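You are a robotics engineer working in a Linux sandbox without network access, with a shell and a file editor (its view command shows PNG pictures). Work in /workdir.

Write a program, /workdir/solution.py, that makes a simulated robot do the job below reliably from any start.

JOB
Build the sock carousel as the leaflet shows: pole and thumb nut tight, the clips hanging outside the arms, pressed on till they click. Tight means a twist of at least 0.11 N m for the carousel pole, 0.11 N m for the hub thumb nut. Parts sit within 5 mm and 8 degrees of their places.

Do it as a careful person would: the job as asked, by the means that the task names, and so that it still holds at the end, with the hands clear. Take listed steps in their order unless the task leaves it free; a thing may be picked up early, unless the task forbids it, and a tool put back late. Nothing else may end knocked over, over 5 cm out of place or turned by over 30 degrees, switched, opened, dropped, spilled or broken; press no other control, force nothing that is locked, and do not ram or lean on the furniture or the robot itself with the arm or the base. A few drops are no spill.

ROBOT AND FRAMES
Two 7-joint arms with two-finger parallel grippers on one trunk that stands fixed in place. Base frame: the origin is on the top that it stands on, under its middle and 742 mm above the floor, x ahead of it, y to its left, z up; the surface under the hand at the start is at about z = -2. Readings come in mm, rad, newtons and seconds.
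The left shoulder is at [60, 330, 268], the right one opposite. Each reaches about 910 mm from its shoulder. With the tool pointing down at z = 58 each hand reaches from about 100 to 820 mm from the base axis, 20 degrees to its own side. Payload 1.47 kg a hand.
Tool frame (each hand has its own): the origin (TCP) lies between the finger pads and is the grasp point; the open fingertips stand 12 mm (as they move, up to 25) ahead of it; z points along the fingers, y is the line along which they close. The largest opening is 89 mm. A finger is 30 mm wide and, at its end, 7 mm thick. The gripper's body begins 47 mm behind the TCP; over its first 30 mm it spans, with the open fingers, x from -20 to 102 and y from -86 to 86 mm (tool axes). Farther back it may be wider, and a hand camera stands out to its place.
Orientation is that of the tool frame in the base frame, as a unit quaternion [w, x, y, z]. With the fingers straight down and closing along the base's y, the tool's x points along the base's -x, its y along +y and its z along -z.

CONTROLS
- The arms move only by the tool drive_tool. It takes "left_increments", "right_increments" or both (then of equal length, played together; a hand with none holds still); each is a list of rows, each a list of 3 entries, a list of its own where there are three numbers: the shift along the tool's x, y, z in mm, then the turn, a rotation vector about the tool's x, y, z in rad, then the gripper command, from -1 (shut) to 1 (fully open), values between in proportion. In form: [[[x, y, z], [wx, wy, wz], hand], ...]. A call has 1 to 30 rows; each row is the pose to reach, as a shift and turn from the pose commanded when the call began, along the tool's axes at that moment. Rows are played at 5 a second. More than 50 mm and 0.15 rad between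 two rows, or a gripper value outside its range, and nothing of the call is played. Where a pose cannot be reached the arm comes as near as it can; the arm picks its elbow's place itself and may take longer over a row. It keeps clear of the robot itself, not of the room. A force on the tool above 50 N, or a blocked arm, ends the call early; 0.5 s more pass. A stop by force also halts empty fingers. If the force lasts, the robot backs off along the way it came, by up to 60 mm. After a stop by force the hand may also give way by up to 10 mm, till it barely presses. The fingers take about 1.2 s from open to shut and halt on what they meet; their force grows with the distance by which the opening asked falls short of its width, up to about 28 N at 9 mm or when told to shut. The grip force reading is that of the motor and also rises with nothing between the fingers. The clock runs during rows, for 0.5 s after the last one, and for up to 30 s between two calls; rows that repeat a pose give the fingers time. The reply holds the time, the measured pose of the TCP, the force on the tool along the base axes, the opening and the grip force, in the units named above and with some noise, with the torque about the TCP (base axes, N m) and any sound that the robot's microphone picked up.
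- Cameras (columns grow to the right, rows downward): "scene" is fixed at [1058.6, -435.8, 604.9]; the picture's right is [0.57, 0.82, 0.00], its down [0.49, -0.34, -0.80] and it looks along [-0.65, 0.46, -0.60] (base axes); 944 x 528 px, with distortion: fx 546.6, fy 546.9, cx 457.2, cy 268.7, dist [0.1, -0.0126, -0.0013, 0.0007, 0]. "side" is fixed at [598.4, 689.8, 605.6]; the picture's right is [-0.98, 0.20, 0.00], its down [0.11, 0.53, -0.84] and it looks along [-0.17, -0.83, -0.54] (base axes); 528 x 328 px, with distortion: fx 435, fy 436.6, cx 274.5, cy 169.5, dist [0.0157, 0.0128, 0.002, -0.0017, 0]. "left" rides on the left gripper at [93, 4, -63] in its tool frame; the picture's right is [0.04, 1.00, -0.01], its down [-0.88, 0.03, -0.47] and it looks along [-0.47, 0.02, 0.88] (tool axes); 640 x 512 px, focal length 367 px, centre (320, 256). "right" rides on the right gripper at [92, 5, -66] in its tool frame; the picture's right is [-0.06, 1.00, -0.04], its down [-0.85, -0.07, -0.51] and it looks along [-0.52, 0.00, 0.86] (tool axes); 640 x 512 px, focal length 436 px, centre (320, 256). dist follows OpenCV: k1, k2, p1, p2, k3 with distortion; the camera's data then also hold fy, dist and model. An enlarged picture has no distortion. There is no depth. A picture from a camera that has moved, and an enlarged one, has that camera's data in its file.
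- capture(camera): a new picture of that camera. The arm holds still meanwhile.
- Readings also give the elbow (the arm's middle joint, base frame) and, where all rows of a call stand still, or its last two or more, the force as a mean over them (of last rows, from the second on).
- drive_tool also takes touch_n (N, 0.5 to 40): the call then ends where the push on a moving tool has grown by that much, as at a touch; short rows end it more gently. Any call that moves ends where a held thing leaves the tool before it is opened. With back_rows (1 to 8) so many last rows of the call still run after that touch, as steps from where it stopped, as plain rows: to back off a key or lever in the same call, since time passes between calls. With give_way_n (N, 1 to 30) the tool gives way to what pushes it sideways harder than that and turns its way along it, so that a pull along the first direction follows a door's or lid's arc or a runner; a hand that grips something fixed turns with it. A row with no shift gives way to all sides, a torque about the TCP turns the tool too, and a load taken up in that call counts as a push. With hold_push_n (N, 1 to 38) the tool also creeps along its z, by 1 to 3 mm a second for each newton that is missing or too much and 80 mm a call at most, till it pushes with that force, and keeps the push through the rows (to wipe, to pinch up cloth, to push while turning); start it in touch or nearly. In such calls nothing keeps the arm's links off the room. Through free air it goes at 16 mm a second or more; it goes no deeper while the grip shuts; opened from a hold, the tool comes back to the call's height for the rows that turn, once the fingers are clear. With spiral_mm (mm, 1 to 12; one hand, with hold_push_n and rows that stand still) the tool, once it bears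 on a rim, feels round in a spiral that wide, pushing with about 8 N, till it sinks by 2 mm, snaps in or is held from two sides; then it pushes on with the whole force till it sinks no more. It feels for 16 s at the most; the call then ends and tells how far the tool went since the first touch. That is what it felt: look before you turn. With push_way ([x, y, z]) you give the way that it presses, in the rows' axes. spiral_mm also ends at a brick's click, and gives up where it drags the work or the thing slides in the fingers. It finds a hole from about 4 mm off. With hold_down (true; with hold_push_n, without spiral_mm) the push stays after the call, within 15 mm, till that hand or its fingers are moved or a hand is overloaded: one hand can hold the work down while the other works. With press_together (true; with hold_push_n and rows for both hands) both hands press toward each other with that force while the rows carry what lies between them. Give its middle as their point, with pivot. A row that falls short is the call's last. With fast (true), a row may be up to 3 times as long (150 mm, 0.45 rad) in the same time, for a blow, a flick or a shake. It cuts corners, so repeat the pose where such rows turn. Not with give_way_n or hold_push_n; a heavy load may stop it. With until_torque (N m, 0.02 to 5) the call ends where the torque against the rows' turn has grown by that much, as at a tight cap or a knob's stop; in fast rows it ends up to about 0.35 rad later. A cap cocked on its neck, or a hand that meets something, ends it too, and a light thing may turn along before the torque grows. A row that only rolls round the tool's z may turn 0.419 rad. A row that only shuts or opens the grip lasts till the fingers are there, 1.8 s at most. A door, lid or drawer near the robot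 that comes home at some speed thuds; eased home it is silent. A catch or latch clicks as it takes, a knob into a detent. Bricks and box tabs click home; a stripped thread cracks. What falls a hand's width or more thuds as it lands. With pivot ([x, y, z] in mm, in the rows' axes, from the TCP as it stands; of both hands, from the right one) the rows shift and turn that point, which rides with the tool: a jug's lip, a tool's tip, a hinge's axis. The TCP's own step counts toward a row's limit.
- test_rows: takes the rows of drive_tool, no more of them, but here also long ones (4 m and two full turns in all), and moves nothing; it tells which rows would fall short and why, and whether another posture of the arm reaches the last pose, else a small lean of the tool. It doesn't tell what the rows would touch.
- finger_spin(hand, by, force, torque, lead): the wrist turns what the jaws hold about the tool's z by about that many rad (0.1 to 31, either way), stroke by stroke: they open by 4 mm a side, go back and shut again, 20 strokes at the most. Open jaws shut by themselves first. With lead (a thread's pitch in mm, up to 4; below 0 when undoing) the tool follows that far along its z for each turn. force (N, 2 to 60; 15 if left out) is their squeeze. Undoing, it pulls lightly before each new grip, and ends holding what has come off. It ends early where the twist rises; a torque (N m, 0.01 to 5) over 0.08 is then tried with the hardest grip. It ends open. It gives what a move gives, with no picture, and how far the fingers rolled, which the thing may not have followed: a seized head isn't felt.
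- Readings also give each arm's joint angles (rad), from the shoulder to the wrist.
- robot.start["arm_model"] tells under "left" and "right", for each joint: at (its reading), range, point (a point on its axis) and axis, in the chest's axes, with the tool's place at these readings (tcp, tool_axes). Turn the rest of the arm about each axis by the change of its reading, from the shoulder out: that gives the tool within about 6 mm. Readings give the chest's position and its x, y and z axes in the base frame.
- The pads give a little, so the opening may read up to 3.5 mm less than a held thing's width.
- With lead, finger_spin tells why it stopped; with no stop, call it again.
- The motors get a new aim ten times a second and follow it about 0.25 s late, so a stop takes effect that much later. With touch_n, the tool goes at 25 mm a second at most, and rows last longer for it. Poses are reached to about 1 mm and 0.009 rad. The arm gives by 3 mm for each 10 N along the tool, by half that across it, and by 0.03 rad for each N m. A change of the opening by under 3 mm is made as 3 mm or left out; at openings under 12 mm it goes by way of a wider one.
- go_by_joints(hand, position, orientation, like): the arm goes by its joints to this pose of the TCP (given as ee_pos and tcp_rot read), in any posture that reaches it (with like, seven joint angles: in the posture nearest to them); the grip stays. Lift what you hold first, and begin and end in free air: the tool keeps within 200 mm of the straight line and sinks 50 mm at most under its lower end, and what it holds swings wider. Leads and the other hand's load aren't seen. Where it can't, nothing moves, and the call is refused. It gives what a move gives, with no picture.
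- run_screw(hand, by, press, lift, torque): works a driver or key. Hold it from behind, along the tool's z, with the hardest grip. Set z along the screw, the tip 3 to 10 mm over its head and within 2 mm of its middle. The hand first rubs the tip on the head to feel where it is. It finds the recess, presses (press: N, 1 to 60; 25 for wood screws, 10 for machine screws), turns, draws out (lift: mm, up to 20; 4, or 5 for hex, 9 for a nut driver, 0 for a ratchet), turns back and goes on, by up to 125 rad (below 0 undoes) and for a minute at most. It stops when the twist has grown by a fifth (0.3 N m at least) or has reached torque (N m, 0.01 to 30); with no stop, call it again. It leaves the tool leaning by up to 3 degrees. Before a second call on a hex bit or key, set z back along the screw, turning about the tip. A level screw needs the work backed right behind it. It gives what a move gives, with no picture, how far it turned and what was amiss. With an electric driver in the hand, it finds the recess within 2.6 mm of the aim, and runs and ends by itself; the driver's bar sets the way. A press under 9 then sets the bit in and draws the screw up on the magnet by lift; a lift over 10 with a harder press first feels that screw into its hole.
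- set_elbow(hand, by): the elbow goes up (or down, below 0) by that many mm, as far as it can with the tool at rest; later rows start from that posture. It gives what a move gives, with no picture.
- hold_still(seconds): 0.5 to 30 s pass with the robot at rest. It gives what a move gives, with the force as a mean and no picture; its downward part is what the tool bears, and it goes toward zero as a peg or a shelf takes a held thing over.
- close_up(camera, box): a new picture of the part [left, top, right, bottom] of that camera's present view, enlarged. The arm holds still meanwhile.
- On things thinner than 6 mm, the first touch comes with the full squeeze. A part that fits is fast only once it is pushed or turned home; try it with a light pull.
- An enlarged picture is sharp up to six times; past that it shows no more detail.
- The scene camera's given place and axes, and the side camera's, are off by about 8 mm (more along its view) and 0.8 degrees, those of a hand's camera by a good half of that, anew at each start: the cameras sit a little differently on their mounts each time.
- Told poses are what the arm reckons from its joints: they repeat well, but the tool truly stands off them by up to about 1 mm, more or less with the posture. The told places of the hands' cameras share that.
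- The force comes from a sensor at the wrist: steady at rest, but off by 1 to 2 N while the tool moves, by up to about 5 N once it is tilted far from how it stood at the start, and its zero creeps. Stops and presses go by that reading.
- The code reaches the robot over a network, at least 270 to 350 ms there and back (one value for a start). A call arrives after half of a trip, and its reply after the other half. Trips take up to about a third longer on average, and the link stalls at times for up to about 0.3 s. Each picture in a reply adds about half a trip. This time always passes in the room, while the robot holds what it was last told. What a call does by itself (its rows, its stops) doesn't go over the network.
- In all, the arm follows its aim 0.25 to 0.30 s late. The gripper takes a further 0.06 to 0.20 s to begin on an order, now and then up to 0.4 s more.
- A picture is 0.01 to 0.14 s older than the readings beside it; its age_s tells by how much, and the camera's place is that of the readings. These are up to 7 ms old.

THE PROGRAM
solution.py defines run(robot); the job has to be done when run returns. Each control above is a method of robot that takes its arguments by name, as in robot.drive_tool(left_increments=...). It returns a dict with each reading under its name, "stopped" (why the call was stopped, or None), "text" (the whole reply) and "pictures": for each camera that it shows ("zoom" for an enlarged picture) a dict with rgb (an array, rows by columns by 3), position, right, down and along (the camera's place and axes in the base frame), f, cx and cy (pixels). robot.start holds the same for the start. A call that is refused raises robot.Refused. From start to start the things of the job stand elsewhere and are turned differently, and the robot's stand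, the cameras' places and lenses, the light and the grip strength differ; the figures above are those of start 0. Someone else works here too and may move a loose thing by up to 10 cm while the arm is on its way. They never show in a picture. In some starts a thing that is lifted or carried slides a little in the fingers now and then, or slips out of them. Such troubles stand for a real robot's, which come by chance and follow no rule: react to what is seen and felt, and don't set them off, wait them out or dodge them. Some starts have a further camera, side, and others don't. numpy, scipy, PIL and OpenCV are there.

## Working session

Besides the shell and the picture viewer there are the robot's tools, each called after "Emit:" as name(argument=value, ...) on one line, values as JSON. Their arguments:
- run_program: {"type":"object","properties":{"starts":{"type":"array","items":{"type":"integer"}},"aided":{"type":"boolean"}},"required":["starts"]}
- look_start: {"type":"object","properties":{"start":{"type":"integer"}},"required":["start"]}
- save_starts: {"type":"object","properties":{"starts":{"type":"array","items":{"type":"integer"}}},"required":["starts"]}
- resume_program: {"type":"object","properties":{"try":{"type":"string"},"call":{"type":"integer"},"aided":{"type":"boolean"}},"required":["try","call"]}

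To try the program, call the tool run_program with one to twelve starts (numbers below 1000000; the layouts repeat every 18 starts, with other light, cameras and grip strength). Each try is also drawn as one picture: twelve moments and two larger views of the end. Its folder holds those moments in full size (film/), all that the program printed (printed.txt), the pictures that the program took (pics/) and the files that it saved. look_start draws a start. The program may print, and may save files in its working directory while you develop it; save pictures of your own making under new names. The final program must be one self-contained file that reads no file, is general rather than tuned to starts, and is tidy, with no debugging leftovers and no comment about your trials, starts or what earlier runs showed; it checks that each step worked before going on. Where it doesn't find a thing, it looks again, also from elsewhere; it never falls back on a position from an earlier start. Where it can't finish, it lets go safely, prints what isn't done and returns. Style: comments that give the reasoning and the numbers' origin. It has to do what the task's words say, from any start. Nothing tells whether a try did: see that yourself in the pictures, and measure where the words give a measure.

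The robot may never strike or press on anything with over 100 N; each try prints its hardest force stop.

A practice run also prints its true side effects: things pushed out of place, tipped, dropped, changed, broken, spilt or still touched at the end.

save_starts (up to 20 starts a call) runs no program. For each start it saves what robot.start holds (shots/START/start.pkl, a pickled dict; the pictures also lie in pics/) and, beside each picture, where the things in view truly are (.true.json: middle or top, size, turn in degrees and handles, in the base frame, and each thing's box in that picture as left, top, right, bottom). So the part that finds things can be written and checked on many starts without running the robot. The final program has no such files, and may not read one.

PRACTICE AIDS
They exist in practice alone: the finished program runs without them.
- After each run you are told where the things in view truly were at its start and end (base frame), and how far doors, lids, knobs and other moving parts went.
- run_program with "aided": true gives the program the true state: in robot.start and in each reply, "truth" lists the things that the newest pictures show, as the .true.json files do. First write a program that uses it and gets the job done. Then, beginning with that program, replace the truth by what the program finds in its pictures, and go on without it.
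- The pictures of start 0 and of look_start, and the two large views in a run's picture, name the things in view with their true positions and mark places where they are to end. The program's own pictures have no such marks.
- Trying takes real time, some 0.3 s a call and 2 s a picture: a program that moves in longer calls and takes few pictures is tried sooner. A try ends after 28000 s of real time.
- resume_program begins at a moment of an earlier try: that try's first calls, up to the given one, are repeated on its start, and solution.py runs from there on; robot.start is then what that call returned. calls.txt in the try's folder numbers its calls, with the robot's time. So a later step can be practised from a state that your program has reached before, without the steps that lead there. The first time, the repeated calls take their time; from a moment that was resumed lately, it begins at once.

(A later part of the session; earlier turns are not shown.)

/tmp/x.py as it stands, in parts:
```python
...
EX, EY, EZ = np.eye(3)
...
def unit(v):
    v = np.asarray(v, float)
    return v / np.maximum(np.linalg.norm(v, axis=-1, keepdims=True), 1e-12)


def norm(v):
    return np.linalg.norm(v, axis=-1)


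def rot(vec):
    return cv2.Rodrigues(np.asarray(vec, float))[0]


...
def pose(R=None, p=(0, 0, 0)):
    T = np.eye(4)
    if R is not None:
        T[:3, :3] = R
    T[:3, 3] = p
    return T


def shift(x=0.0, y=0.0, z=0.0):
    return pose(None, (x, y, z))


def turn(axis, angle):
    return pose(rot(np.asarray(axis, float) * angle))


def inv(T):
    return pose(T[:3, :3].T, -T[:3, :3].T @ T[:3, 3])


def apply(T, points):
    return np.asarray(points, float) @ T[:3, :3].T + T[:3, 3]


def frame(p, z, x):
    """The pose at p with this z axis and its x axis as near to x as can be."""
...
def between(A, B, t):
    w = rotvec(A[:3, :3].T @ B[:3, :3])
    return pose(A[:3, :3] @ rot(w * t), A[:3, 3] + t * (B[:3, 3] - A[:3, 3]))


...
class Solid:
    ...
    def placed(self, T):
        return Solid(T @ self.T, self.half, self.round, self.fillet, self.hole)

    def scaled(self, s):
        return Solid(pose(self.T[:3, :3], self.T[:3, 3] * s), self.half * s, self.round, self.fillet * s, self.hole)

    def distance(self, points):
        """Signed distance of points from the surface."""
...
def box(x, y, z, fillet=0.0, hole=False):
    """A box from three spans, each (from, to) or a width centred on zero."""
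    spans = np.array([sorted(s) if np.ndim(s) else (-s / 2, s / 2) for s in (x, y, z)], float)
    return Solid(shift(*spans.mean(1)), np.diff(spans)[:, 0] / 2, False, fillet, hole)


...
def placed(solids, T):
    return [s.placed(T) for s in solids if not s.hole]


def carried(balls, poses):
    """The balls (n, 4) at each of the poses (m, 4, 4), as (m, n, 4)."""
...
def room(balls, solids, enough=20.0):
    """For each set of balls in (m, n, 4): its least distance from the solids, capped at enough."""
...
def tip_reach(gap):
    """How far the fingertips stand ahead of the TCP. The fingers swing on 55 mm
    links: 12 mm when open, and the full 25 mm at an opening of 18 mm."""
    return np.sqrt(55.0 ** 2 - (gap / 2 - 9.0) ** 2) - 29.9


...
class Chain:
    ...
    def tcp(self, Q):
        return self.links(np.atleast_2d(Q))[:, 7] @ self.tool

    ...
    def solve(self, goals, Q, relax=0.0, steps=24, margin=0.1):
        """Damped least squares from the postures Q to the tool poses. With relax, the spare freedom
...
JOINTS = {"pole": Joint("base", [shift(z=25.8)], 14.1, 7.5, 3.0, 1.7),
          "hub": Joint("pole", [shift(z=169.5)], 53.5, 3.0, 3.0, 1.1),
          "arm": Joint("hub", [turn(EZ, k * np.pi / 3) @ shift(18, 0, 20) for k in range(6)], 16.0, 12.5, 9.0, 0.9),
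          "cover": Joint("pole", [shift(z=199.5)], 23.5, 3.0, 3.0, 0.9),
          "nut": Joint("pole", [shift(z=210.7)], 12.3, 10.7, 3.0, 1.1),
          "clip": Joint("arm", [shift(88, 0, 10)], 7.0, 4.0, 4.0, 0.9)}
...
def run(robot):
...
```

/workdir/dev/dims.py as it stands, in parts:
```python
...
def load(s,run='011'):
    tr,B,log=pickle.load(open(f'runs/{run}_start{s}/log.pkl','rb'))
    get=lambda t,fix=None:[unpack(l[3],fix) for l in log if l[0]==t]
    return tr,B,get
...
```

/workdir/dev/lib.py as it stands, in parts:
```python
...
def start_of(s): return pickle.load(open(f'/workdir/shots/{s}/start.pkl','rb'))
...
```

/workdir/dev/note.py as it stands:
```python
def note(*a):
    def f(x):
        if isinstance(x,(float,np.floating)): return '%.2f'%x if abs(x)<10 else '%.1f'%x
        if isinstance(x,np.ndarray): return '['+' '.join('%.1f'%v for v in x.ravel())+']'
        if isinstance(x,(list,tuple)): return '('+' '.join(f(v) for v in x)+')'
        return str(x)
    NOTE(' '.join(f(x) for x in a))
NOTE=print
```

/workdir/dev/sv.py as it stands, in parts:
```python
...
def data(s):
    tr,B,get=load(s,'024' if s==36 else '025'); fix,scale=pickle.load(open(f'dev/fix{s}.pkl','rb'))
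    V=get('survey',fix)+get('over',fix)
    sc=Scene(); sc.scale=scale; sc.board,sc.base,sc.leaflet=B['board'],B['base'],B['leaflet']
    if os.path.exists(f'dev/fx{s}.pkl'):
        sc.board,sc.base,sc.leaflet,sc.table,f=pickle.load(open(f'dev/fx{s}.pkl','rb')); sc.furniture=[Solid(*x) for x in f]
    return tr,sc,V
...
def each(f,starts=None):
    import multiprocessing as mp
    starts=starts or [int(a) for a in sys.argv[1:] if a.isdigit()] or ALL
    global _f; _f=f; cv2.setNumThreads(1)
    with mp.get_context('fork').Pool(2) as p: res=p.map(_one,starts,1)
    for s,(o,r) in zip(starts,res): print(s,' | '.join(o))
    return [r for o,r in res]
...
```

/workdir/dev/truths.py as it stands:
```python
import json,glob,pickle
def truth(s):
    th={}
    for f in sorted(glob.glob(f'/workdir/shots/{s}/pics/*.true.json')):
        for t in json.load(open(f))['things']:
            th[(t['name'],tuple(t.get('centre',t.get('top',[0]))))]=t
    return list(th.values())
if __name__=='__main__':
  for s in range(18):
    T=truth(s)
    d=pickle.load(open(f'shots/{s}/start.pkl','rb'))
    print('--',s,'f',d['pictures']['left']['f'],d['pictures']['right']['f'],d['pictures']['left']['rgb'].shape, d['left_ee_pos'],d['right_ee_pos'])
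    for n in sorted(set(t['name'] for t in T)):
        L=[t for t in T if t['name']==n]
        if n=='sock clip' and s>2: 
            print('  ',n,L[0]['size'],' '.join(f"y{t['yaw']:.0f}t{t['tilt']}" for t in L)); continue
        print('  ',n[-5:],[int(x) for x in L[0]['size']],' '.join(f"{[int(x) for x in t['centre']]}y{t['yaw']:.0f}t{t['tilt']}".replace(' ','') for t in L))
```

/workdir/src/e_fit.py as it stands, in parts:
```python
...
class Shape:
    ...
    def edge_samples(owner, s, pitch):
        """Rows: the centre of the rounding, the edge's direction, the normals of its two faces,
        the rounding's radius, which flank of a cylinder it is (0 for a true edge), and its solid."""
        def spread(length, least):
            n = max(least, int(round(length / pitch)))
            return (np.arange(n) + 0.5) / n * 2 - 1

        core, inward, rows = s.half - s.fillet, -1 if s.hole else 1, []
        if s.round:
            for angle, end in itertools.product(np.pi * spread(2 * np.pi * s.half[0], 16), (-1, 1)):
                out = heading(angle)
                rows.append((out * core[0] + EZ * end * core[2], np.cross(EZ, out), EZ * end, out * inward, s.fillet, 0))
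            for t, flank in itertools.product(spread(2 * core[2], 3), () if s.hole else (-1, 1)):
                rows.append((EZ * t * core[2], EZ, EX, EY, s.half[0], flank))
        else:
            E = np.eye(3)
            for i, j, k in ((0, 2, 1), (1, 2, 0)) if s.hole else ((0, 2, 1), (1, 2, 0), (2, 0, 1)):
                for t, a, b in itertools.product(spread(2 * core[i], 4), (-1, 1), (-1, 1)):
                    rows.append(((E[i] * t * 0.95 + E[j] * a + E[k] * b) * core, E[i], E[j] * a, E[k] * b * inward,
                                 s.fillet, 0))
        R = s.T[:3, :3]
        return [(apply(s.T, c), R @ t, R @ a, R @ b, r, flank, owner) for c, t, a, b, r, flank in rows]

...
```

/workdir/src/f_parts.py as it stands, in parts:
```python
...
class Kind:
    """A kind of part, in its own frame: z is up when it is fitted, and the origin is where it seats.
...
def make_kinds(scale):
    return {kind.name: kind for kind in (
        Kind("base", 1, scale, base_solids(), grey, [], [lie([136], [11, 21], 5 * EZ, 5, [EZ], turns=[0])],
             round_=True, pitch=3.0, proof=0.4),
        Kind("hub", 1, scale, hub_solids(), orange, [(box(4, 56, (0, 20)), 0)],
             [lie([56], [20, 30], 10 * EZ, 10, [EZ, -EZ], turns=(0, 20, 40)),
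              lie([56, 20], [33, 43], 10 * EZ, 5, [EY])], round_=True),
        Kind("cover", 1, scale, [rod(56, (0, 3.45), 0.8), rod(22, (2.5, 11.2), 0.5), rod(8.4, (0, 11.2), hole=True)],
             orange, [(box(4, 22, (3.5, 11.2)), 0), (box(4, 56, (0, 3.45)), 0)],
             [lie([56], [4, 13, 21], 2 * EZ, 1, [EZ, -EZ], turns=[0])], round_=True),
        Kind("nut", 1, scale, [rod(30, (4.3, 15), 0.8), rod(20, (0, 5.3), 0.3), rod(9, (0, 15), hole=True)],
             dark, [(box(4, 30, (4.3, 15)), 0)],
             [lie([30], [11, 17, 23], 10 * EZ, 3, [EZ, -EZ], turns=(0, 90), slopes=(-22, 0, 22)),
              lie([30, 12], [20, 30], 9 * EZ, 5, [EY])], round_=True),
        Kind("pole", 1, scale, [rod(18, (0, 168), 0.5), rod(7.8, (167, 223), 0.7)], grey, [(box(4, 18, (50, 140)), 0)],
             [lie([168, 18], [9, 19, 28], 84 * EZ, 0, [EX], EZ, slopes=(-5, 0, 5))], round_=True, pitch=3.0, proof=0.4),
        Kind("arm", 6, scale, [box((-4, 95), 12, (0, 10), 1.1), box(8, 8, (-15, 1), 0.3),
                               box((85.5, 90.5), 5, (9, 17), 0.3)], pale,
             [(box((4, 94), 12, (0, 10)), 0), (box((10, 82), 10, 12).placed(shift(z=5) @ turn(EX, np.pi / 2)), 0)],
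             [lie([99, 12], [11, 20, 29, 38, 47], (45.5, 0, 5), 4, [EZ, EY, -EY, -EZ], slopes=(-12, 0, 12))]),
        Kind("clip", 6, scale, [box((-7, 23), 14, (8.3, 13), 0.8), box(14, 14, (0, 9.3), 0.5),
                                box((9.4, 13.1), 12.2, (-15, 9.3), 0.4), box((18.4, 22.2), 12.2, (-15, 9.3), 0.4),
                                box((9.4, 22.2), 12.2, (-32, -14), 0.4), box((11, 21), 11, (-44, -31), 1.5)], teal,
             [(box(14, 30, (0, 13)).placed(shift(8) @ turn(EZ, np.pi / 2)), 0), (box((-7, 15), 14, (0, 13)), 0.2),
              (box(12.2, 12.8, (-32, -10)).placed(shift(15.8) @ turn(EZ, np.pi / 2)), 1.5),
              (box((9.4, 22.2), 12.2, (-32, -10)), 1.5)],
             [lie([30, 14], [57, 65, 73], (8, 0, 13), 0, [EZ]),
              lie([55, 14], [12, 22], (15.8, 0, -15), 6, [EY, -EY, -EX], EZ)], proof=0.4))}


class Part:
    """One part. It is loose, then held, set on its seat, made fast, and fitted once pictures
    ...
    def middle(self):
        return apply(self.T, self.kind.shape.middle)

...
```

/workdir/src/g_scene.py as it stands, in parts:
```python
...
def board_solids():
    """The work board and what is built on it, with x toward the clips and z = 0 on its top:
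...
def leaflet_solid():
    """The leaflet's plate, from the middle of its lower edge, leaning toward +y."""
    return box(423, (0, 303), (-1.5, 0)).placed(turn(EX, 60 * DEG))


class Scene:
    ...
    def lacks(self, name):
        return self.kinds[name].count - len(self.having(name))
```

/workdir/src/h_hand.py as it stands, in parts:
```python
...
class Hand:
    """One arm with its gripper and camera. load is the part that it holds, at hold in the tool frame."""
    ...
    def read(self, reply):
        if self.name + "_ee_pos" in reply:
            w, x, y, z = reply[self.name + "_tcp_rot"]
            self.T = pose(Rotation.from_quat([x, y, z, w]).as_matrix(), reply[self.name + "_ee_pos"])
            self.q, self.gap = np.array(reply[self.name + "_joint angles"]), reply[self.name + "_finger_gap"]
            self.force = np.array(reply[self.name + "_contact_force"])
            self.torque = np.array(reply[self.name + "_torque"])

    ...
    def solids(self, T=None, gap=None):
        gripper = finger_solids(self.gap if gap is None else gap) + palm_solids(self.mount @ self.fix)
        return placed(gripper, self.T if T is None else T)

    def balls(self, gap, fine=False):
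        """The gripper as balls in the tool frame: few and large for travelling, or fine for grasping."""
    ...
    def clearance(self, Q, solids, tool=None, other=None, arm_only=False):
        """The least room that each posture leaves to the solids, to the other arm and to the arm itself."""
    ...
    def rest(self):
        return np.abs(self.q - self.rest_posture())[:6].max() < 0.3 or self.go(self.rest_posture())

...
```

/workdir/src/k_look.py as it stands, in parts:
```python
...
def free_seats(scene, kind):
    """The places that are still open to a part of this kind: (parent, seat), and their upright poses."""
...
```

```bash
        load = (hand.force - hand.zero)[2]
        note('    .', hand.T[2, 3] - floor, hand.force - hand.zero)
        if load > limit or hand.T[2, 3] < floor or clicked(hand):
            return
        # Against something firm the push grows by 1.5 to 3 N for each millimetre.
        down = np.clip((limit - load) / 2 + 0.5, 1.2, 3)
        if hand.slide(shift(z=-down) @ yielding(hand, lean) @ hand.aim, bearing=True)["stopped"]:
            return


def ease(hand):
    """Takes the push off without leaving the spot."""
    hand.slide(hand.T, 5, bearing=True)


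def inward(seat):
    """An arm's pin lies 38 mm outside the base's rim and 225 mm over it. A push that leans in by
    this much points at the rim, so that it can't tip the carousel."""
    return -0.16 * seat[:3, 0]


def sight(hand, parent, seat):
    """Brings the part close over its seat, lining the two up in the same pictures. Returns the tool's pose for the seat."""
    scene, name = hand.scene, hand.load.kind.name
    entry = JOINTS[name].entry * scene.scale
    # One picture places the hub in all three directions and an arm's end at its known height,
    # but a plain stud or spindle only across the line of sight.
    sigma = {"arm": (1, 1, 0.5, 0.01, 0.01, 0.03), "clip": (1, 1, *[FIXED] * 4)}.get(name, (FIXED, 1, *[FIXED] * 4))
    for _ in range(3):
        hand.slide(shift(z=entry + 6) @ levelled(parent.T @ seat) @ inv(hand.hold), 10)
        view = look_at_load(hand)
        moved = check_hold(hand, view)
        refit_carousel(scene, [view], sigma, 1.5, view.eye - (parent.T @ seat)[:3, 3],
                       placed(hand.load.kind.solids, hand.T @ hand.hold))
        if moved < 1.5:
            break
    return levelled(parent.T @ seat) @ inv(hand.hold)


def feel_in(hand, parent, seat, tries):
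    """Lowers the part until it is in. Where it lands on a rim, it is raised and tried a little aside."""
    joint, scale = JOINTS[hand.load.kind.name], hand.scene.scale
    tool = sight(hand, parent, seat)
    axes = frame(tool[:3, 3], EZ, (tool @ hand.mount - parent.T @ seat)[:3, 3])[:3, :2] * joint.capture
    height = joint.entry * scale
    for offset in tries:
        for over in (3.5, 2):
            hand.slide(shift(*axes @ offset + (height + over) * EZ) @ tool)
        hand.tare()
        push(hand, tool[2, 3] + 0.5, joint.feel)
        height = hand.T[2, 3] - tool[2, 3]
        note('  try', offset, 'H', height, 'of', joint.entry * scale, hand.force - hand.zero, 'at', (hand.T - tool)[:3, 3] @ axes / joint.capture)
        if height < joint.inside * scale:
            return tool
        ease(hand)
        hand.slide(shift(z=3) @ hand.aim)
    hand.slide(shift(z=joint.entry * scale + 6 - height) @ hand.aim, 10)
    return None


def put_on(hand):
    """Carries the part to a free seat and sets it on; or passes it on, if it isn't held right for that."""
    scene, part = hand.scene, hand.load
    name, lift = part.kind.name, JOINTS[part.kind.name].entry + HOVER
    check_hold(hand, look_at_load(hand))
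    seats, goals = free_seats(scene, part.kind)
    for _ in range(3):
        found = stations(hand, [grasp_now(hand)], [shift(z=1) @ T for T in goals], scene.solids(), lift)
        if not found:
            return hand_over(hand, hand)
        note('put', name, found[0].cost, 'tool z', found[0].tool[:3, 2], 'q', found[0].q)
        approach(found[0], shift(z=lift) @ found[0].tool)
        if check_hold(hand, look_at_load(hand)) < 2:
            break
    part.parent, part.seat = seats[found[0].target]
    tool = feel_in(hand, part.parent, part.seat, TRIES[:5])
    if tool is None:
        tool = feel_in(hand, part.parent, part.seat, TRIES)
    if tool is None:
        hand.slide(shift(z=HOVER) @ hand.aim, 10)
        raise Trouble(f"the {name} does not find its way on")
    if name == "arm":
        # Half way in, the peg holds the arm; a harder push would swing it in the fingers.
        push(hand, tool[2, 3] + 7, 16)
    if name == "clip":
        push(hand, tool[2, 3] - 5, 26, inward(part.parent.T))
    note('  on', name, 'H', hand.T[2, 3] - tool[2, 3], hand.force - hand.zero, hand.heard)
    ease(hand)
    let_go(hand, "fast" if name in ("hub", "cover") or (name == "clip" and clicked(hand)) else "set")


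def from_above(hand, part, T, width, play, rolls):
    """The stations for fingers that point straight down, with their tips at T."""
    grasps = [Grasp(shift(z=tip_reach(width)) @ turn(EX, np.pi) @ turn(EZ, roll * DEG), width, 0) for roll in rolls]
    found = stations(hand, grasps, [T], hand.scene.solids(hand.scene.built()), LIFT, play)
    if not found:
        raise Trouble(f"the hand can't get over the {part.kind.name}")
    return found


def press_home(hand, part):
    """Presses an arm or a clip down with the shut fingers, over its peg or pin."""
    scale, seat = hand.scene.scale, levelled(part.parent.T @ part.seat)
    if part.kind.name == "arm":
        # 7 mm out from the peg, the 30 mm wide fingers still cover it and miss the spindle.
        station, lean = from_above(hand, part, seat @ shift(7, 0, 10 * scale), 0, 0, (0, 180))[0], 0.0
    else:
        station, lean = from_above(hand, part, seat @ shift(z=13 * scale), 0, 0, (90, 270))[0], inward(seat)
    hand.jaws(0)
    approach(station, shift(z=LIFT) @ station.tool)
    for over in (12, 4):
        hand.slide(shift(z=np.clip((part.T - seat)[2, 3], 0, 16) + over) @ station.tool, 15)
    hand.tare()
    push(hand, station.tool[2, 3] - 8, FIRM, lean)
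    note('  pressed', part.kind.name, 'H', hand.T[2, 3] - station.tool[2, 3], hand.force - hand.zero, hand.heard)
    firm = clicked(hand) or (hand.force - hand.zero)[2] > FIRM
    ease(hand)
    hand.slide(shift(z=LIFT) @ hand.aim, 15)
    if not firm:
        raise Trouble(f"the fingers missed the {part.kind.name}")
    part.state = "fast"


def screw_tight(hand, part):
    """Takes the pole or the nut from above, runs it down its thread and tightens it."""
    measure_carousel(hand)
    scale, seat = hand.scene.scale, levelled(part.parent.T @ part.seat)
    # The pole is taken by the top 11 mm of its thick part, which keeps the spindle off the palm.
    width, tips = np.multiply((18, 157) if part.kind.name == "pole" else (30, 6), scale)
    found = from_above(hand, part, shift(z=(part.T - seat)[2, 3] + tips) @ seat, width, 24, range(0, 360, 30))
    # The wrist needs room to roll the way that tightens.
    forward = np.sign(hand.chain.axis[6] @ hand.chain.tool[:3, 2])
    station = min(found, key=lambda s: s.cost + abs(s.q[6] * forward + 0.8))
    hand.jaws(station.opening)
    approach(station, shift(z=LIFT + 30) @ station.tool)
    hand.slide(shift(z=15) @ station.tool, 10, touch_n=5)
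    hand.slide(station.tool, 5, touch_n=5)
    tight = False
    # The nut takes seven turns of its 1.25 mm thread, and one call makes two and a half.
    for _ in range(7 if apart(hand.T, station.tool)[0] < 3 else 0):
        reply = hand.call("finger_spin", hand=hand.name, by=16, force=20, torque=0.08, lead=1.25)
        note('  spin', reply["stopped"], reply.get('fingers rolled'), (hand.T - station.tool)[:3, 3], hand.q[6])
        hand.take_aim()
        hand.jaws(width + PLAY)
        if reply["stopped"]:
            hand.slide(pose(station.tool[:3, :3], hand.T[:3, 3]))
            tight = tighten(hand, width)
            if tight:
                break
    hand.slide(shift(z=LIFT + 30) @ hand.aim, 15)
    if not tight:
        raise Trouble(f"the {part.kind.name} does not come tight")
    part.state = "fast"


def tighten(hand, width):
    """Turns on in small steps until the twist, read at rest, is TIGHT; tells whether it got there."""
    hand.tare()
    idle, twist = hand.torque[2], 0.0
    hand.jaws(0)
    # By its own weight the base holds little more than the twist that is asked, so press it down.
    push(hand, hand.T[2, 3] - 3, 8)
    for _ in range(25):
        hand.slide(yielding(hand) @ hand.aim @ turn(EZ, 0.07), bearing=True)
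        twist = hand.torque[2] - idle
        note('    twist', twist, hand.force - hand.zero)
        if twist > TIGHT:
            break
    ease(hand)
    hand.jaws(width + PLAY)
    return twist > TIGHT


EOF
cat > src/n_build.py <<'EOF'
# --------------------------------------------------------------------------
# The job.
# --------------------------------------------------------------------------

def advance(hand, name, setbacks):
    """Takes the next step toward one more fitted part of this kind, from however things stand."""
    scene = hand.scene
    if scene.having(name, "fast"):
        measure_carousel(hand)
    elif scene.having(name, "set"):
        (screw_tight if name in ("pole", "nut") else press_home)(hand, scene.having(name, "set")[0])
    elif hand.load is not None:
        put_on(hand)
    elif hand.other.load is not None:
        hand_over(hand.other, hand)
    elif scene.having(name, "loose") and not (scene.lacks(name) and setbacks < 2):
        pick_up(hand, name)
    else:
        search(hand, name, setbacks > 2)


def recover(hand):
    """After a setback: empties the hands and looks at the carousel again."""
    scene = hand.scene
    for each in (hand, hand.other):
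        if each.load is not None:
            set_down(each)
    hand.other.rest()
    measure_carousel(hand)
    # What was let go in the air is no longer there.
    for part in [part for part in scene.parts if part.state == "loose" and part.middle[2] > scene.table + 60]:
        strike_off(scene, part)


def add_part(hand, name):
    """Fits one more part of this kind. A part takes about six steps; six setbacks with one are the limit."""
    wanted, setbacks, upset = len(hand.scene.having(name, "fitted")) + 1, 0, False
    for _ in range(40):
        try:
            if upset:
                recover(hand)
            else:
                advance(hand, name, setbacks)
            upset = False
        except (Trouble, hand.robot.Refused) as trouble:
            print(f"Setback: {trouble}.")
            setbacks, upset = setbacks + 1, True
            if setbacks > 6:
                raise
        if len(hand.scene.having(name, "fitted")) == wanted:
            return
    raise Trouble(f"the {name} gets no nearer to its place")


def build(hand):
    for attempt in range(3):
        try:
            hand = survey(hand)
            measure_carousel(hand)
            break
        except Trouble as trouble:
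            print(f"Setback: {trouble}.")
            if attempt == 2:
                raise
    for name in JOINTS:
        for _ in range(hand.scene.kinds[name].count):
            add_part(hand, name)
            note('== done', name, CLOCK())


def run(robot):
    scene = Scene()
    right, left = Hand(robot, "right", scene), Hand(robot, "left", scene)
    right.other, left.other = left, right
    try:
        build(right)
        print("The carousel is built.")
    except (Trouble, robot.Refused) as trouble:
        counts = {name: scene.kinds[name].count - len(scene.having(name, "fitted")) for name in JOINTS}
        print(f"Not finished: {trouble}. Not fitted:", ", ".join(f"{n} x {name}" for name, n in counts.items() if n))
    for hand in (right, left):
        try:
            if hand.load is not None:
                set_down(hand)
            hand.rest()
        except (Trouble, robot.Refused) as trouble:
            print(f"The {hand.name} hand stays where it is: {trouble}.")
EOF
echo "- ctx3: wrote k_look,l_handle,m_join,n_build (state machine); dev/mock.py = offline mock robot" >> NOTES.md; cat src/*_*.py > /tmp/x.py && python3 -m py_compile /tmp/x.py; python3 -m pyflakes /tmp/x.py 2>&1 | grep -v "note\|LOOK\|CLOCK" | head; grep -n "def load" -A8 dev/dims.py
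```

```text
python3.13: No module named pyflakes
38:def load(s,run='011'):
39-    tr,B,log=pickle.load(open(f'runs/{run}_start{s}/log.pkl','rb'))
40-    get=lambda t,fix=None:[unpack(l[3],fix) for l in log if l[0]==t]
41-    return tr,B,get
42-if __name__=='__main__':
43-  for s in (16,3):
44-    tr,B,get=load(s); h=[t for t in tr if t['name']=='arm hub'][0]
45-    T=shift(*h['centre'])@turn(EZ,h['yaw']*DEG)@shift(z=-9.5)
46-    V=get('hub'); d=dict(D=54,H=19.3,r=17.3,w=8.3,bore=8.2)
```

```bash
cd /workdir && cat >> dev/note.py <<'EOF'

def LOOK(*a): return ''
def CLOCK(): return ''
EOF
cat > dev/mock.py <<'EOF'
from sv import *
import lib
COL=dict(hub=(240,120,40),cover=(240,110,40),nut=(40,40,42),pole=(170,170,172),arm=(240,240,238),clip=(40,140,130),base=(70,72,76))
def cast(s,eye,D):
    R=s.T[:3,:3].astype('f4'); o=((eye-s.T[:3,3])@R).astype('f4'); d=D@R; d[np.abs(d)<1e-7]=1e-7; h=(s.half-.15*s.fillet).astype('f4')
    a,b=(-h-o)/d,(h-o)/d; lo=np.minimum(a,b); t=lo.max(-1); t1=np.maximum(a,b).min(-1); n=-np.sign(d)*(lo==t[...,None])
    if s.round:
        qa=(d[...,:2]**2).sum(-1); qb=d[...,:2]@o[:2]; r=np.sqrt(np.maximum(qb**2-qa*(o[:2]@o[:2]-h[0]**2),0)); tc=(-qb-r)/qa; t1=np.minimum(t1,(-qb+r)/qa)
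        m=tc>t; t=np.maximum(t,tc); n[m]=((o+d*t[...,None])*(1,1,0)/h[0])[m]
    return np.where((t<t1)&(t>0),t,np.inf),n@R.T
def render(T,f,c,size,items):
    u,v=np.meshgrid(np.arange(size[0]),np.arange(size[1])); D=(np.dstack([(u-c[0])/f,(v-c[1])/f,1+0*u])@T[:3,:3].T).astype('f4')
    Z=np.full(u.shape,np.inf,'f4'); I=np.full(u.shape+(3,),140,'f4'); C=np.array(list(itertools.product((-1,1),repeat=3)))
    for s,col in items:
        p=apply(inv(T)@s.T,C*s.half)
        if p[:,2].max()<5: continue
        px=p[:,:2]/np.maximum(p[:,2:],1)*f+c; (x0,y0),(x1,y1)=np.clip([px.min(0)-1,px.max(0)+2],0,size).astype(int)
        if x1<=x0 or y1<=y0: continue
        A=np.s_[y0:y1,x0:x1]
        if s.hole: I[A][s.distance(T[:3,3]+D[A]*np.minimum(Z[A],1e4)[...,None])<.02]*=.4; continue
        t,n=cast(s,T[:3,3],D[A]); m=t<Z[A]; Z[A][m]=t[m]; I[A][m]=np.outer(.68+.32*n[m]@unit((.3,.4,.85)),col)
    return np.uint8(cv2.GaussianBlur(I,(0,0),.6))
class Mock:
    class Refused(Exception): pass
    def __init__(s,n,events=''):
        s.start=start_of(n%18); tr,w,_=data(n); s.w=w; w.kinds=make_kinds(w.scale); s.ev=events; s.rng=np.random.default_rng(n); s.t=0; s.pics=0; s.calls=0
        w.furniture=placed([x.scaled(w.scale) for x in board_solids()],w.board)+placed([leaflet_solid()],w.leaflet)
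        w.parts=[Part(w.kinds['base'],w.base,'fitted')]+[Part(w.kinds[k],T) for k,T in pickle.load(open(f'dev/parts{n}.pkl','rb'))]
        if w.lacks('hub'): w.parts.append(Part(w.kinds['hub'],shift(*[t for t in tr if t['name']=='arm hub'][0]['centre'])@shift(z=-10*w.scale)))
        s.H={k:Hand(s,k,w) for k in ('left','right')}; s.H['left'].other=s.H['right']; s.H['right'].other=s.H['left']
        for h in s.H.values(): h.cmd=h.T; h.twist=0
        for p in w.parts: p.h=None
    def reply(s,dt,**k):
        s.t+=dt+.35; s.calls+=1; r=dict(stopped=None,t=s.t); r.update(k)
        if s.calls>4000: raise SystemExit('too many calls')
        for n,h in s.H.items():
            x,y,z,w=Rotation.from_matrix(h.T[:3,:3]).as_quat()
            r.update({n+'_ee_pos':h.T[:3,3].copy(),n+'_tcp_rot':[w,x,y,z],n+'_joint angles':h.q,n+'_finger_gap':h.gap,n+'_contact_force':h.force,n+'_torque':(0,0,h.twist)})
        return r
    def pic(s,h,f,c):
        w=s.w; T=h.T@h.mount; s.pics+=1; s.t+=.5
        it=[(w.furniture[0],(215,180,140))]+[(x,(150,105,75)) for x in w.furniture[1:-1]]+[(w.furniture[-1],(250,250,250))]+[(x,(25,25,25)) for x in h.solids()[:-2]+h.other.solids()]
        it+=[(x,np.multiply(COL[p.kind.name],1-.25*(k>0)*(p.kind.name=='base'))) for p in w.parts for k,y in enumerate(p.kind.shape.solids) for x in [y.placed(p.T)]]
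        return dict(rgb=render(T,f,c,h.size,it),position=T[:3,3],along=T[:3,2],right=T[:3,0],f=f,cx=c[0],cy=c[1])
    def capture(s,camera): h=s.H[camera]; return dict(pictures={camera:s.pic(h,h.f,h.centre)})
    def close_up(s,camera,box):
        h=s.H[camera]; k=h.size[0]/(box[2]-box[0]); return dict(pictures=dict(zoom=s.pic(h,h.f*k,(h.centre-box[:2])*k)))
    def bump(s,h,Q,what):
        w=s.w; skip=[p for p in w.parts if p in (h.load,h.other.load)]; T=h.chain.tcp(Q)
        c=min(room(carried(h.balls(h.gap,True),T),w.solids(skip)+h.other.solids()).min(),h.clearance(Q,w.solids(skip),arm_only=True).min())
        if what=='go' and h.load: c=min(c,room(carried(h.load.kind.balls,T@h.hold),w.solids(skip)).min())
        if c<-.7: note('!!BUMP',what,c,h.T[:3,3])
    def go_by_joints(s,hand,position,orientation,like):
        h=s.H[hand]; q=np.array(like); s.bump(h,np.linspace(h.q,q,12),'go'); dt=1+np.abs(q-h.q).max(); h.q=q; h.cmd=h.T=h.chain.tcp(q)[0]; h.force=np.zeros(3); p=h.load
        if p:
            assert p.h is None,'carried while on seat'
            if 's' in s.ev and s.rng.random()<.15:
                P=shift(z=18); h.hold=P@shift(*s.rng.normal(0,2,3)*(1,0,1))@turn(EY,s.rng.normal(0,.08))@inv(P)@h.hold; note('!!slide')
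            p.T=h.T@h.hold
            if 'd' in s.ev and s.rng.random()<.06:
                note('!!drop'); h.load=None; h.gap=0; T=s.w.board@shift(*s.rng.uniform((120,10),(300,50)))@turn(EZ,s.rng.uniform(0,6))@turn(EX,np.pi/2*(p.kind.name in('arm','clip','pole')))@shift(*-p.kind.shape.middle)
                p.T=shift(z=s.w.board[2,3]-min(x.low[2] for x in placed(p.kind.solids,T)))@T
        elif 'm' in s.ev:
            for p in s.w.parts[1:]:
                if p.h is None and p is not h.other.load and norm(p.middle-h.T[:3,3])<70 and p.kind.round and p.kind.name!='pole' and s.rng.random()<.4:
                    note('!!moved'); p.T=shift(*(apply(s.w.board,(*s.rng.uniform((-90,95),(90,115)),0))-p.middle)[:2])@p.T
        return s.reply(dt)
    def seat(s,p): return p.parent.T@p.seat
    def shut(s,h,g):
        if h.load:
            if g<h.gap+1: return
            p=h.load; h.load=None; h.twist=0
            if p.h is not None:
                if p.kind.name!='arm': p.h=min(p.h,p.rest)
                p.T=shift(z=p.h)@(frame(s.seat(p)[:3,3],EZ,p.T[:3,0]) if p.kind.round else s.seat(p)); p.state='fitted'
            elif p is not h.other.load and p.middle[2]>s.w.table+60: note('!!LET GO IN THE AIR'); p.T=shift(z=-900)@p.T
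        elif g<h.gap:
            P=np.array(list(itertools.product(np.linspace(-14,14,15),np.arange(-h.gap/2,h.gap/2,.25),tip_reach(h.gap)-np.linspace(0,30,16))))
            for p in s.w.parts[1:]:
                if norm(p.middle-h.T[:3,3])<130:
                    y=P[np.min([x.distance(apply(h.T,P)) for x in p.solids()],0)<0,1]
                    if len(y):
                        h.load=p; h.hold=inv(h.T)@p.T; g=np.ptp(y)-.7
                        if p.h is None: h.hold=shift(y=-(y.min()+y.max())/2)@h.hold; p.T=h.T@h.hold
                        else: p.state='loose'
                        break
        h.gap=g
    def drive_tool(s,touch_n=None,**k):
        (n,rows),=k.items(); h=s.H[n[:-11]]; w=s.w; out={}; last=(np.zeros(3),np.zeros(3)); assert 0<len(rows)<=30
        for d,r,g in rows: assert norm(np.array(d)-last[0])<=50 and norm(np.array(r)-last[1])<=.15,'row too long'; last=d,r
        old=h.T; h.cmd=h.cmd@pose(rot(r),d); T=shift(*s.rng.normal(0,.2,3))@h.cmd; p=h.load; F=0
        def yielding(p,H):
            nonlocal out
            if p.kind.name=='arm': p.h=max(0,min(p.h,H+min(18,1.3*(14-p.h))/1.5,max(H,14))); return p.h
            if p.kind.name=='clip' and p.rest and (p.rest-H)*1.5>p.click: p.rest=0; out['heard']='snap'
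            p.h=max(H,p.rest); return p.h
        if p and p is not h.other.load:
            X=T@h.hold; j=JOINTS[p.kind.name]; e=j.entry*w.scale; dz=0
            if p.h is None:
                seats,G=free_seats(w,p.kind); i=min(range(len(G)),key=lambda i:norm((G[i]-X)[:3,3]),default=None)
                if i is not None and norm((G[i]-X)[:2,3])<8 and (X-G[i])[2,3]<e:
                    if norm((G[i]-X)[:2,3])<.8*j.capture: p.parent,p.seat=seats[i]; p.h=e; p.rest=dict(pole=3.5,nut=8.7,clip=1).get(p.kind.name,0); p.click=s.rng.uniform(15,33)
                    else: dz=e-(X-G[i])[2,3]
                elif T[2,3]<old[2,3]-3: dz=max(0,w.board[2,3]-apply(X,p.kind.shape.core)[:,2].min())
            if p.h is not None:
                H=(X-s.seat(p))[2,3]
                if H>e: p.h=None
                else: dz=max(0,yielding(p,H)-H)
                if p.rest==0 and p.kind.name in('pole','nut'): h.twist+=.3*r[2]
            T=shift(z=dz)@T; F=1.5*dz; p.T=T@h.hold
        elif h.gap<1:
            tip=apply(T,(0,0,tip_reach(0)))
            for x in w.parts:
                if x.h is not None and x.kind.name in('arm','clip') and norm((tip-x.T[:3,3])[:2])<9:
                    H=tip[2]-s.seat(x)[2,3]-dict(arm=10,clip=13)[x.kind.name]*w.scale
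                    if H<x.h: dz=yielding(x,H)-H; T=shift(z=dz)@T; F=1.5*dz; x.T=shift(z=x.h)@s.seat(x)
        if touch_n and F>touch_n: h.cmd=T; F=0; out['stopped']='touch'
        q=h.q
        for t in (.25,.5,.75,1): (q,),(ok,)=h.chain.solve(between(old,T,t),[q],margin=0)
        if not ok: note('!!UNREACHABLE',q)
        h.q,h.T,h.force=q,T,F*EZ; s.shut(h,(g+1)*44.5); s.bump(h,q[None],'drive'); return s.reply(.5+.2*len(rows),**out)
    def finger_spin(s,hand,by,force,torque,lead):
        h=s.H[hand]; s.shut(h,0); p=h.load; d=min(p.rest,by/6.28*lead); p.rest-=d; p.h=p.rest; h.cmd=h.T=shift(z=-d)@h.T; s.shut(h,h.gap+8)
        return s.reply(14*d,stopped=None if p.rest else 'twist')
def play(n):
    m=Mock(n,''.join(a[1:] for a in sys.argv if a[0]=='+')); log=open(f'dev/mock{n}.txt','w',buffering=1); out=lib.NOTE; t=time.time()
    def w(x,*a):
        x=' '.join((x,)+a); log.write(x+'\n')
        if x.startswith(('!!','Setb','Not f','The ')): out(x)
    lib.NOTE=lib.print=w; lib.CLOCK=lambda:'%d s'%m.t
    def quick(h):
        sc=h.scene; sc.__dict__.update({k:v for k,v in m.w.__dict__.items()}); h.calibrated=True
        sc.parts=[Part(p.kind,shift(*m.rng.normal(0,1,3)*(1,1,.3))@p.T,p.state) for p in m.w.parts]; h.other.rest(); return h
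    if 'full' not in sys.argv: lib.survey=quick
    run(m); out('sim %d s, cpu %d s, %d pics, %d calls, H %s'%(m.t,time.time()-t,m.pics,m.calls,[p.kind.name for p in m.w.parts[1:] if p.h!=0]))
if __name__=='__main__': each(play)
EOF
export OMP_NUM_THREADS=1 OPENBLAS_NUM_THREADS=1; timeout 550 python3 dev/mock.py 38; grep -v "^    " dev/mock38.txt | cut -c1-170 | head -50
```

```text
38 Setback: the pole is not right down. | Setback: the pole is not right down. | Setback: the pole is not right down. | Setback: the pole is not right down. | Setback: the pole is not right down. | Setback: the pole is not right down. | Setback: the pole is not right down. | Not finished: the pole is not right down. Not fitted: 1 x pole, 1 x hub, 6 x arm, 1 x cover, 1 x nut, 6 x clip | sim 507 s, cpu 34 s, 70 pics, 250 calls, H ['hub', 'cover', 'nut', 'arm', 'arm', 'arm', 'arm', 'arm', 'arm', 'clip', 'clip', 'clip', 'clip', 'clip', 'clip']
  refit [-1.4 -0.1 0.1] [0.0 0.0 0.0] 0.92 525
inspect pole 3 0.95 moved 0.78 0.03 [762.5 -263.5 24.8] up -0.00 
seize pole right cost 1.32 grasp [21.6 0.0 92.0] [-1.0 0.0 -0.0] [-0.0 0.0 1.0] w 17.4 tool z [-0.0 0.0 -1.0]
  still there 0.89 138 [-0.1 -0.0 0.0]
  shut [-0.3 0.1 0.2] gap 16.6 [0.0 0.0 0.0]
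  hold pole 0.83 [0.3 0.0 -0.3] 0.17 slid 0.83 [0.4 -0.0 -0.7] 0.30 
put pole 0.24 tool z [-0.4 0.9 0.0] q [-0.5 1.2 0.0 1.0 0.9 2.2 -2.4]
  hold pole 0.81 [0.0 0.0 0.2] 0.03 slid 0.81 [0.0 0.0 1.5] 0.49 
  hold pole 0.80 [-0.0 0.0 -0.1] 0.07 slid 0.81 [-0.0 -0.0 1.4] 0.44 
  refit [0.0 0.0 0.0] [0.0 0.0 0.0] 0.00 8
  try (0 0) H 3.21 of 13.7 [0.0 0.0 3.1] at [-0.5 -0.1]
  on pole H 3.21 [0.0 0.0 3.1] 
  seat pole set 0.75 H 11.8 aside 0.04 angle 0.02 
  spin None None [0.1 -0.1 -3.1] -0.97
  spin twist None [-0.0 -0.4 -3.4] -0.97
  seat pole fast 0.76 H 8.99 aside 0.03 angle 0.02 
Setback: the pole is not right down.
  seat pole set 0.76 H 8.76 aside 0.03 angle 0.02 
  seat pole set 0.76 H 8.78 aside 0.03 angle 0.02 
  spin twist None [0.3 -0.4 -0.2] -0.97
  seat pole fast 0.77 H 8.80 aside 0.03 angle 0.03 
Setback: the pole is not right down.
  seat pole set 0.77 H 8.75 aside 0.03 angle 0.03 
  seat pole set 0.77 H 8.79 aside 0.03 angle 0.02 
  spin twist None [0.1 0.1 -0.3] -0.97
  seat pole fast 0.76 H 8.90 aside 0.03 angle 0.02 
Setback: the pole is not right down.
  seat pole set 0.76 H 8.88 aside 0.03 angle 0.02 
  seat pole set 0.76 H 8.79 aside 0.03 angle 0.03 
  spin twist None [-0.0 -0.0 0.3] -0.97
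  seat pole fast 0.76 H 8.79 aside 0.03 angle 0.03 
Setback: the pole is not right down.
  seat pole set 0.76 H 8.75 aside 0.03 angle 0.03 
  seat pole set 0.77 H 8.78 aside 0.03 angle 0.02 
  spin twist None [0.1 0.0 -0.1] -0.97
  seat pole fast 0.77 H 8.79 aside 0.03 angle 0.03 
Setback: the pole is not right down.
  seat pole set 0.76 H 8.74 aside 0.03 angle 0.03 
  seat pole set 0.76 H 8.75 aside 0.03 angle 0.02 
  spin twist None [-0.2 0.0 0.2] -0.97
  seat pole fast 0.76 H 8.86 aside 0.03 angle 0.02 
Setback: the pole is not right down.
  seat pole set 0.76 H 8.86 aside 0.03 angle 0.02 
  seat pole set 0.76 H 8.79 aside 0.03 angle 0.03 
  spin twist None [0.2 0.2 0.0] -0.97
  seat pole fast 0.76 H 8.79 aside 0.03 angle 0.03 
Setback: the pole is not right down.
Not finished: the pole is not right down. Not fitted: 1 x pole, 1 x hub, 6 x arm, 1 x cover, 1 x nut, 6 x clip
```

```bash
cd /workdir && cat > dev/sub.py <<'EOF'
def sub(f,a,b,n=1):
    import glob
    f,=glob.glob(f'/workdir/src/{f}*') if '/' not in f else [f]
    s=open(f).read(); assert s.count(a)>=1,(f,a); open(f,'w').write(s.replace(a,b) if n==0 else s.replace(a,b,n))
def redo(f,a,z,b):
    """replace from marker a up to (not including) marker z"""
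    import glob
    f,=glob.glob(f'/workdir/src/{f}*') if '/' not in f else [f]
    s=open(f).read(); i=s.index(a); j=s.index(z,i+1) if z else len(s); open(f,'w').write(s[:i]+b+s[j:])
EOF
cat > py <<'EOF'
#!/bin/sh
export OMP_NUM_THREADS=1 OPENBLAS_NUM_THREADS=1 PYTHONPATH=/workdir/dev PYTHONDONTWRITEBYTECODE=1
exec python3 "$@"
EOF
chmod +x py; ./py - <<'EOF'
from sub import *
sub('e_fit','''        def spread(length, least):
            n = max(least, int(round(length / pitch)))
''','''        def spread(length, least, thinning=6):
            # Long straight edges are thinned out, or they would drown the ends, which alone fix the place along them.
            n = max(least, int(round(min(length / pitch, 7 + length / pitch / thinning))))
''')
sub('e_fit','spread(2 * np.pi * s.half[0], 16)','spread(2 * np.pi * s.half[0], 16, 1)')
sub('f_parts','round_=True, pitch=3.0, proof=0.4),\n        Kind("arm"','round_=True, proof=0.4),\n        Kind("arm"')
EOF
timeout 570 ./py dev/mock.py 38 39; grep -v "^    " dev/mock38.txt | cut -c1-150 | sed -n 12,60p
```

```text
  on pole H 3.21 [0.0 0.0 3.1] 
  seat pole set 0.75 H 11.8 aside 0.04 angle 0.02 
  spin None None [0.1 -0.1 -3.1] -0.97
  spin twist None [-0.0 -0.4 -3.4] -0.97
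  seat pole fast 0.76 H 8.99 aside 0.03 angle 0.02 
Setback: the pole is not right down.
  seat pole set 0.76 H 8.76 aside 0.03 angle 0.02 
  seat pole set 0.76 H 8.78 aside 0.03 angle 0.02 
  spin twist None [0.3 -0.4 -0.2] -0.97
  seat pole fast 0.77 H 8.80 aside 0.03 angle 0.03 
Setback: the pole is not right down.
  seat pole set 0.77 H 8.75 aside 0.03 angle 0.03 
  seat pole set 0.77 H 8.79 aside 0.03 angle 0.02 
  spin twist None [0.1 0.1 -0.3] -0.97
  seat pole fast 0.76 H 8.90 aside 0.03 angle 0.02 
Setback: the pole is not right down.
  seat pole set 0.76 H 8.88 aside 0.03 angle 0.02 
  seat pole set 0.76 H 8.79 aside 0.03 angle 0.03 
  spin twist None [-0.0 -0.0 0.3] -0.97
  seat pole fast 0.76 H 8.79 aside 0.03 angle 0.03 
Setback: the pole is not right down.
  seat pole set 0.76 H 8.75 aside 0.03 angle 0.03 
  seat pole set 0.77 H 8.78 aside 0.03 angle 0.02 
  spin twist None [0.1 0.0 -0.1] -0.97
  seat pole fast 0.77 H 8.79 aside 0.03 angle 0.03 
Setback: the pole is not right down.
  seat pole set 0.76 H 8.74 aside 0.03 angle 0.03 
  seat pole set 0.76 H 8.75 aside 0.03 angle 0.02 
  spin twist None [-0.2 0.0 0.2] -0.97
  seat pole fast 0.76 H 8.86 aside 0.03 angle 0.02 
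Setback: the pole is not right down.
  seat pole set 0.76 H 8.86 aside 0.03 angle 0.02 
  seat pole set 0.76 H 8.79 aside 0.03 angle 0.03 
  spin twist None [0.2 0.2 0.0] -0.97
  seat pole fast 0.76 H 8.79 aside 0.03 angle 0.03 
Setback: the pole is not right down.
Not finished: the pole is not right down. Not fitted: 1 x pole, 1 x hub, 6 x arm, 1 x cover, 1 x nut, 6 x clipTraceback (most recent call last):
  File "/workdir/dev/mock.py", line 1, in <module>
    from sv import *
  File "/workdir/dev/sv.py", line 1, in <module>
    from dims import *
  File "/workdir/dev/dims.py", line 1, in <module>
    from lib import *
  File "/workdir/dev/lib.py", line 3, in <module>
    for f in sorted(glob.glob('/workdir/src/*_*.py')): exec(compile(open(f).read(),f,'exec'))
                                                       ~~~~^^^^^^^^^^^^^^^^^^^^^^^^^^^^^^^^^^
  File "/workdir/src/a_geom.py", line 4, in <module>
    import cv2
ModuleNotFoundError: No module named 'cv2'
```

```bash
cd /workdir && sed -i 's#PYTHONPATH=/workdir/dev#PYTHONPATH=/workdir/dev:$PYTHONPATH#' py; rm dev/mock3*.txt; timeout 570 ./py dev/mock.py 38 39 | cut -c1-900; grep -v "^    " dev/mock38.txt | cut -c1-150 | sed -n 13,45p
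```

```text
38 Setback: the pole is not right down. | Setback: the pole is not right down. | Setback: the pole is not right down. | Setback: the pole is not right down. | Setback: the pole is not right down. | Setback: the pole is not right down. | Setback: the pole is not right down. | Not finished: the pole is not right down. Not fitted: 1 x pole, 1 x hub, 6 x arm, 1 x cover, 1 x nut, 6 x clip | sim 507 s, cpu 30 s, 70 pics, 250 calls, H ['hub', 'cover', 'nut', 'arm', 'arm', 'arm', 'arm', 'arm', 'arm', 'clip', 'clip', 'clip', 'clip', 'clip', 'clip']
39 Setback: the pole is not right down. | Setback: the pole is not right down. | Setback: the pole is not right down. | Setback: the pole is not right down. | Setback: the pole is not right down. | Setback: the pole is not right down. | Setback: the pole is not right down. | Not finished: the pole is not right down. Not fitted: 1 x pole, 1 x hub, 6 x arm, 1 x cover, 1 x nut, 6 x clip | sim 486 s, cpu 33 s, 70 pics, 252 calls, H ['hub', 'cover', 'nut', 'arm', 'arm', 'arm', 'arm', 'arm', 'arm', 'clip', 'clip', 'clip', 'clip', 'clip', 'clip']
  seat pole set 0.57 H 11.7 aside 0.04 angle 0.02 
  spin None None [0.1 -0.1 -3.1] -0.97
  spin twist None [-0.0 -0.4 -3.4] -0.97
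  seat pole fast 0.59 H 8.92 aside 0.03 angle 0.03 
Setback: the pole is not right down.
  seat pole set 0.58 H 8.78 aside 0.03 angle 0.03 
  seat pole set 0.59 H 8.73 aside 0.04 angle 0.03 
  spin twist None [0.3 -0.4 -0.2] -0.97
  seat pole fast 0.59 H 8.73 aside 0.04 angle 0.02 
Setback: the pole is not right down.
  seat pole set 0.58 H 8.76 aside 0.03 angle 0.02 
  seat pole set 0.59 H 8.73 aside 0.04 angle 0.02 
  spin twist None [0.1 0.1 -0.3] -0.97
  seat pole fast 0.59 H 8.74 aside 0.04 angle 0.03 
Setback: the pole is not right down.
  seat pole set 0.58 H 8.77 aside 0.03 angle 0.02 
  seat pole set 0.59 H 8.72 aside 0.04 angle 0.02 
  spin twist None [-0.0 -0.0 0.3] -0.97
  seat pole fast 0.59 H 8.74 aside 0.04 angle 0.02 
Setback: the pole is not right down.
  seat pole set 0.58 H 8.77 aside 0.03 angle 0.02 
  seat pole set 0.59 H 8.72 aside 0.04 angle 0.02 
  spin twist None [0.1 0.0 -0.1] -0.97
  seat pole fast 0.59 H 8.74 aside 0.04 angle 0.02 
Setback: the pole is not right down.
  seat pole set 0.58 H 8.77 aside 0.03 angle 0.02 
  seat pole set 0.59 H 8.72 aside 0.04 angle 0.02 
  spin twist None [-0.2 0.0 0.2] -0.97
  seat pole fast 0.59 H 8.74 aside 0.04 angle 0.02 
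Setback: the pole is not right down.
  seat pole set 0.58 H 8.77 aside 0.03 angle 0.02 
  seat pole set 0.59 H 8.72 aside 0.04 angle 0.02 
  spin twist None [0.2 0.2 0.0] -0.97
```

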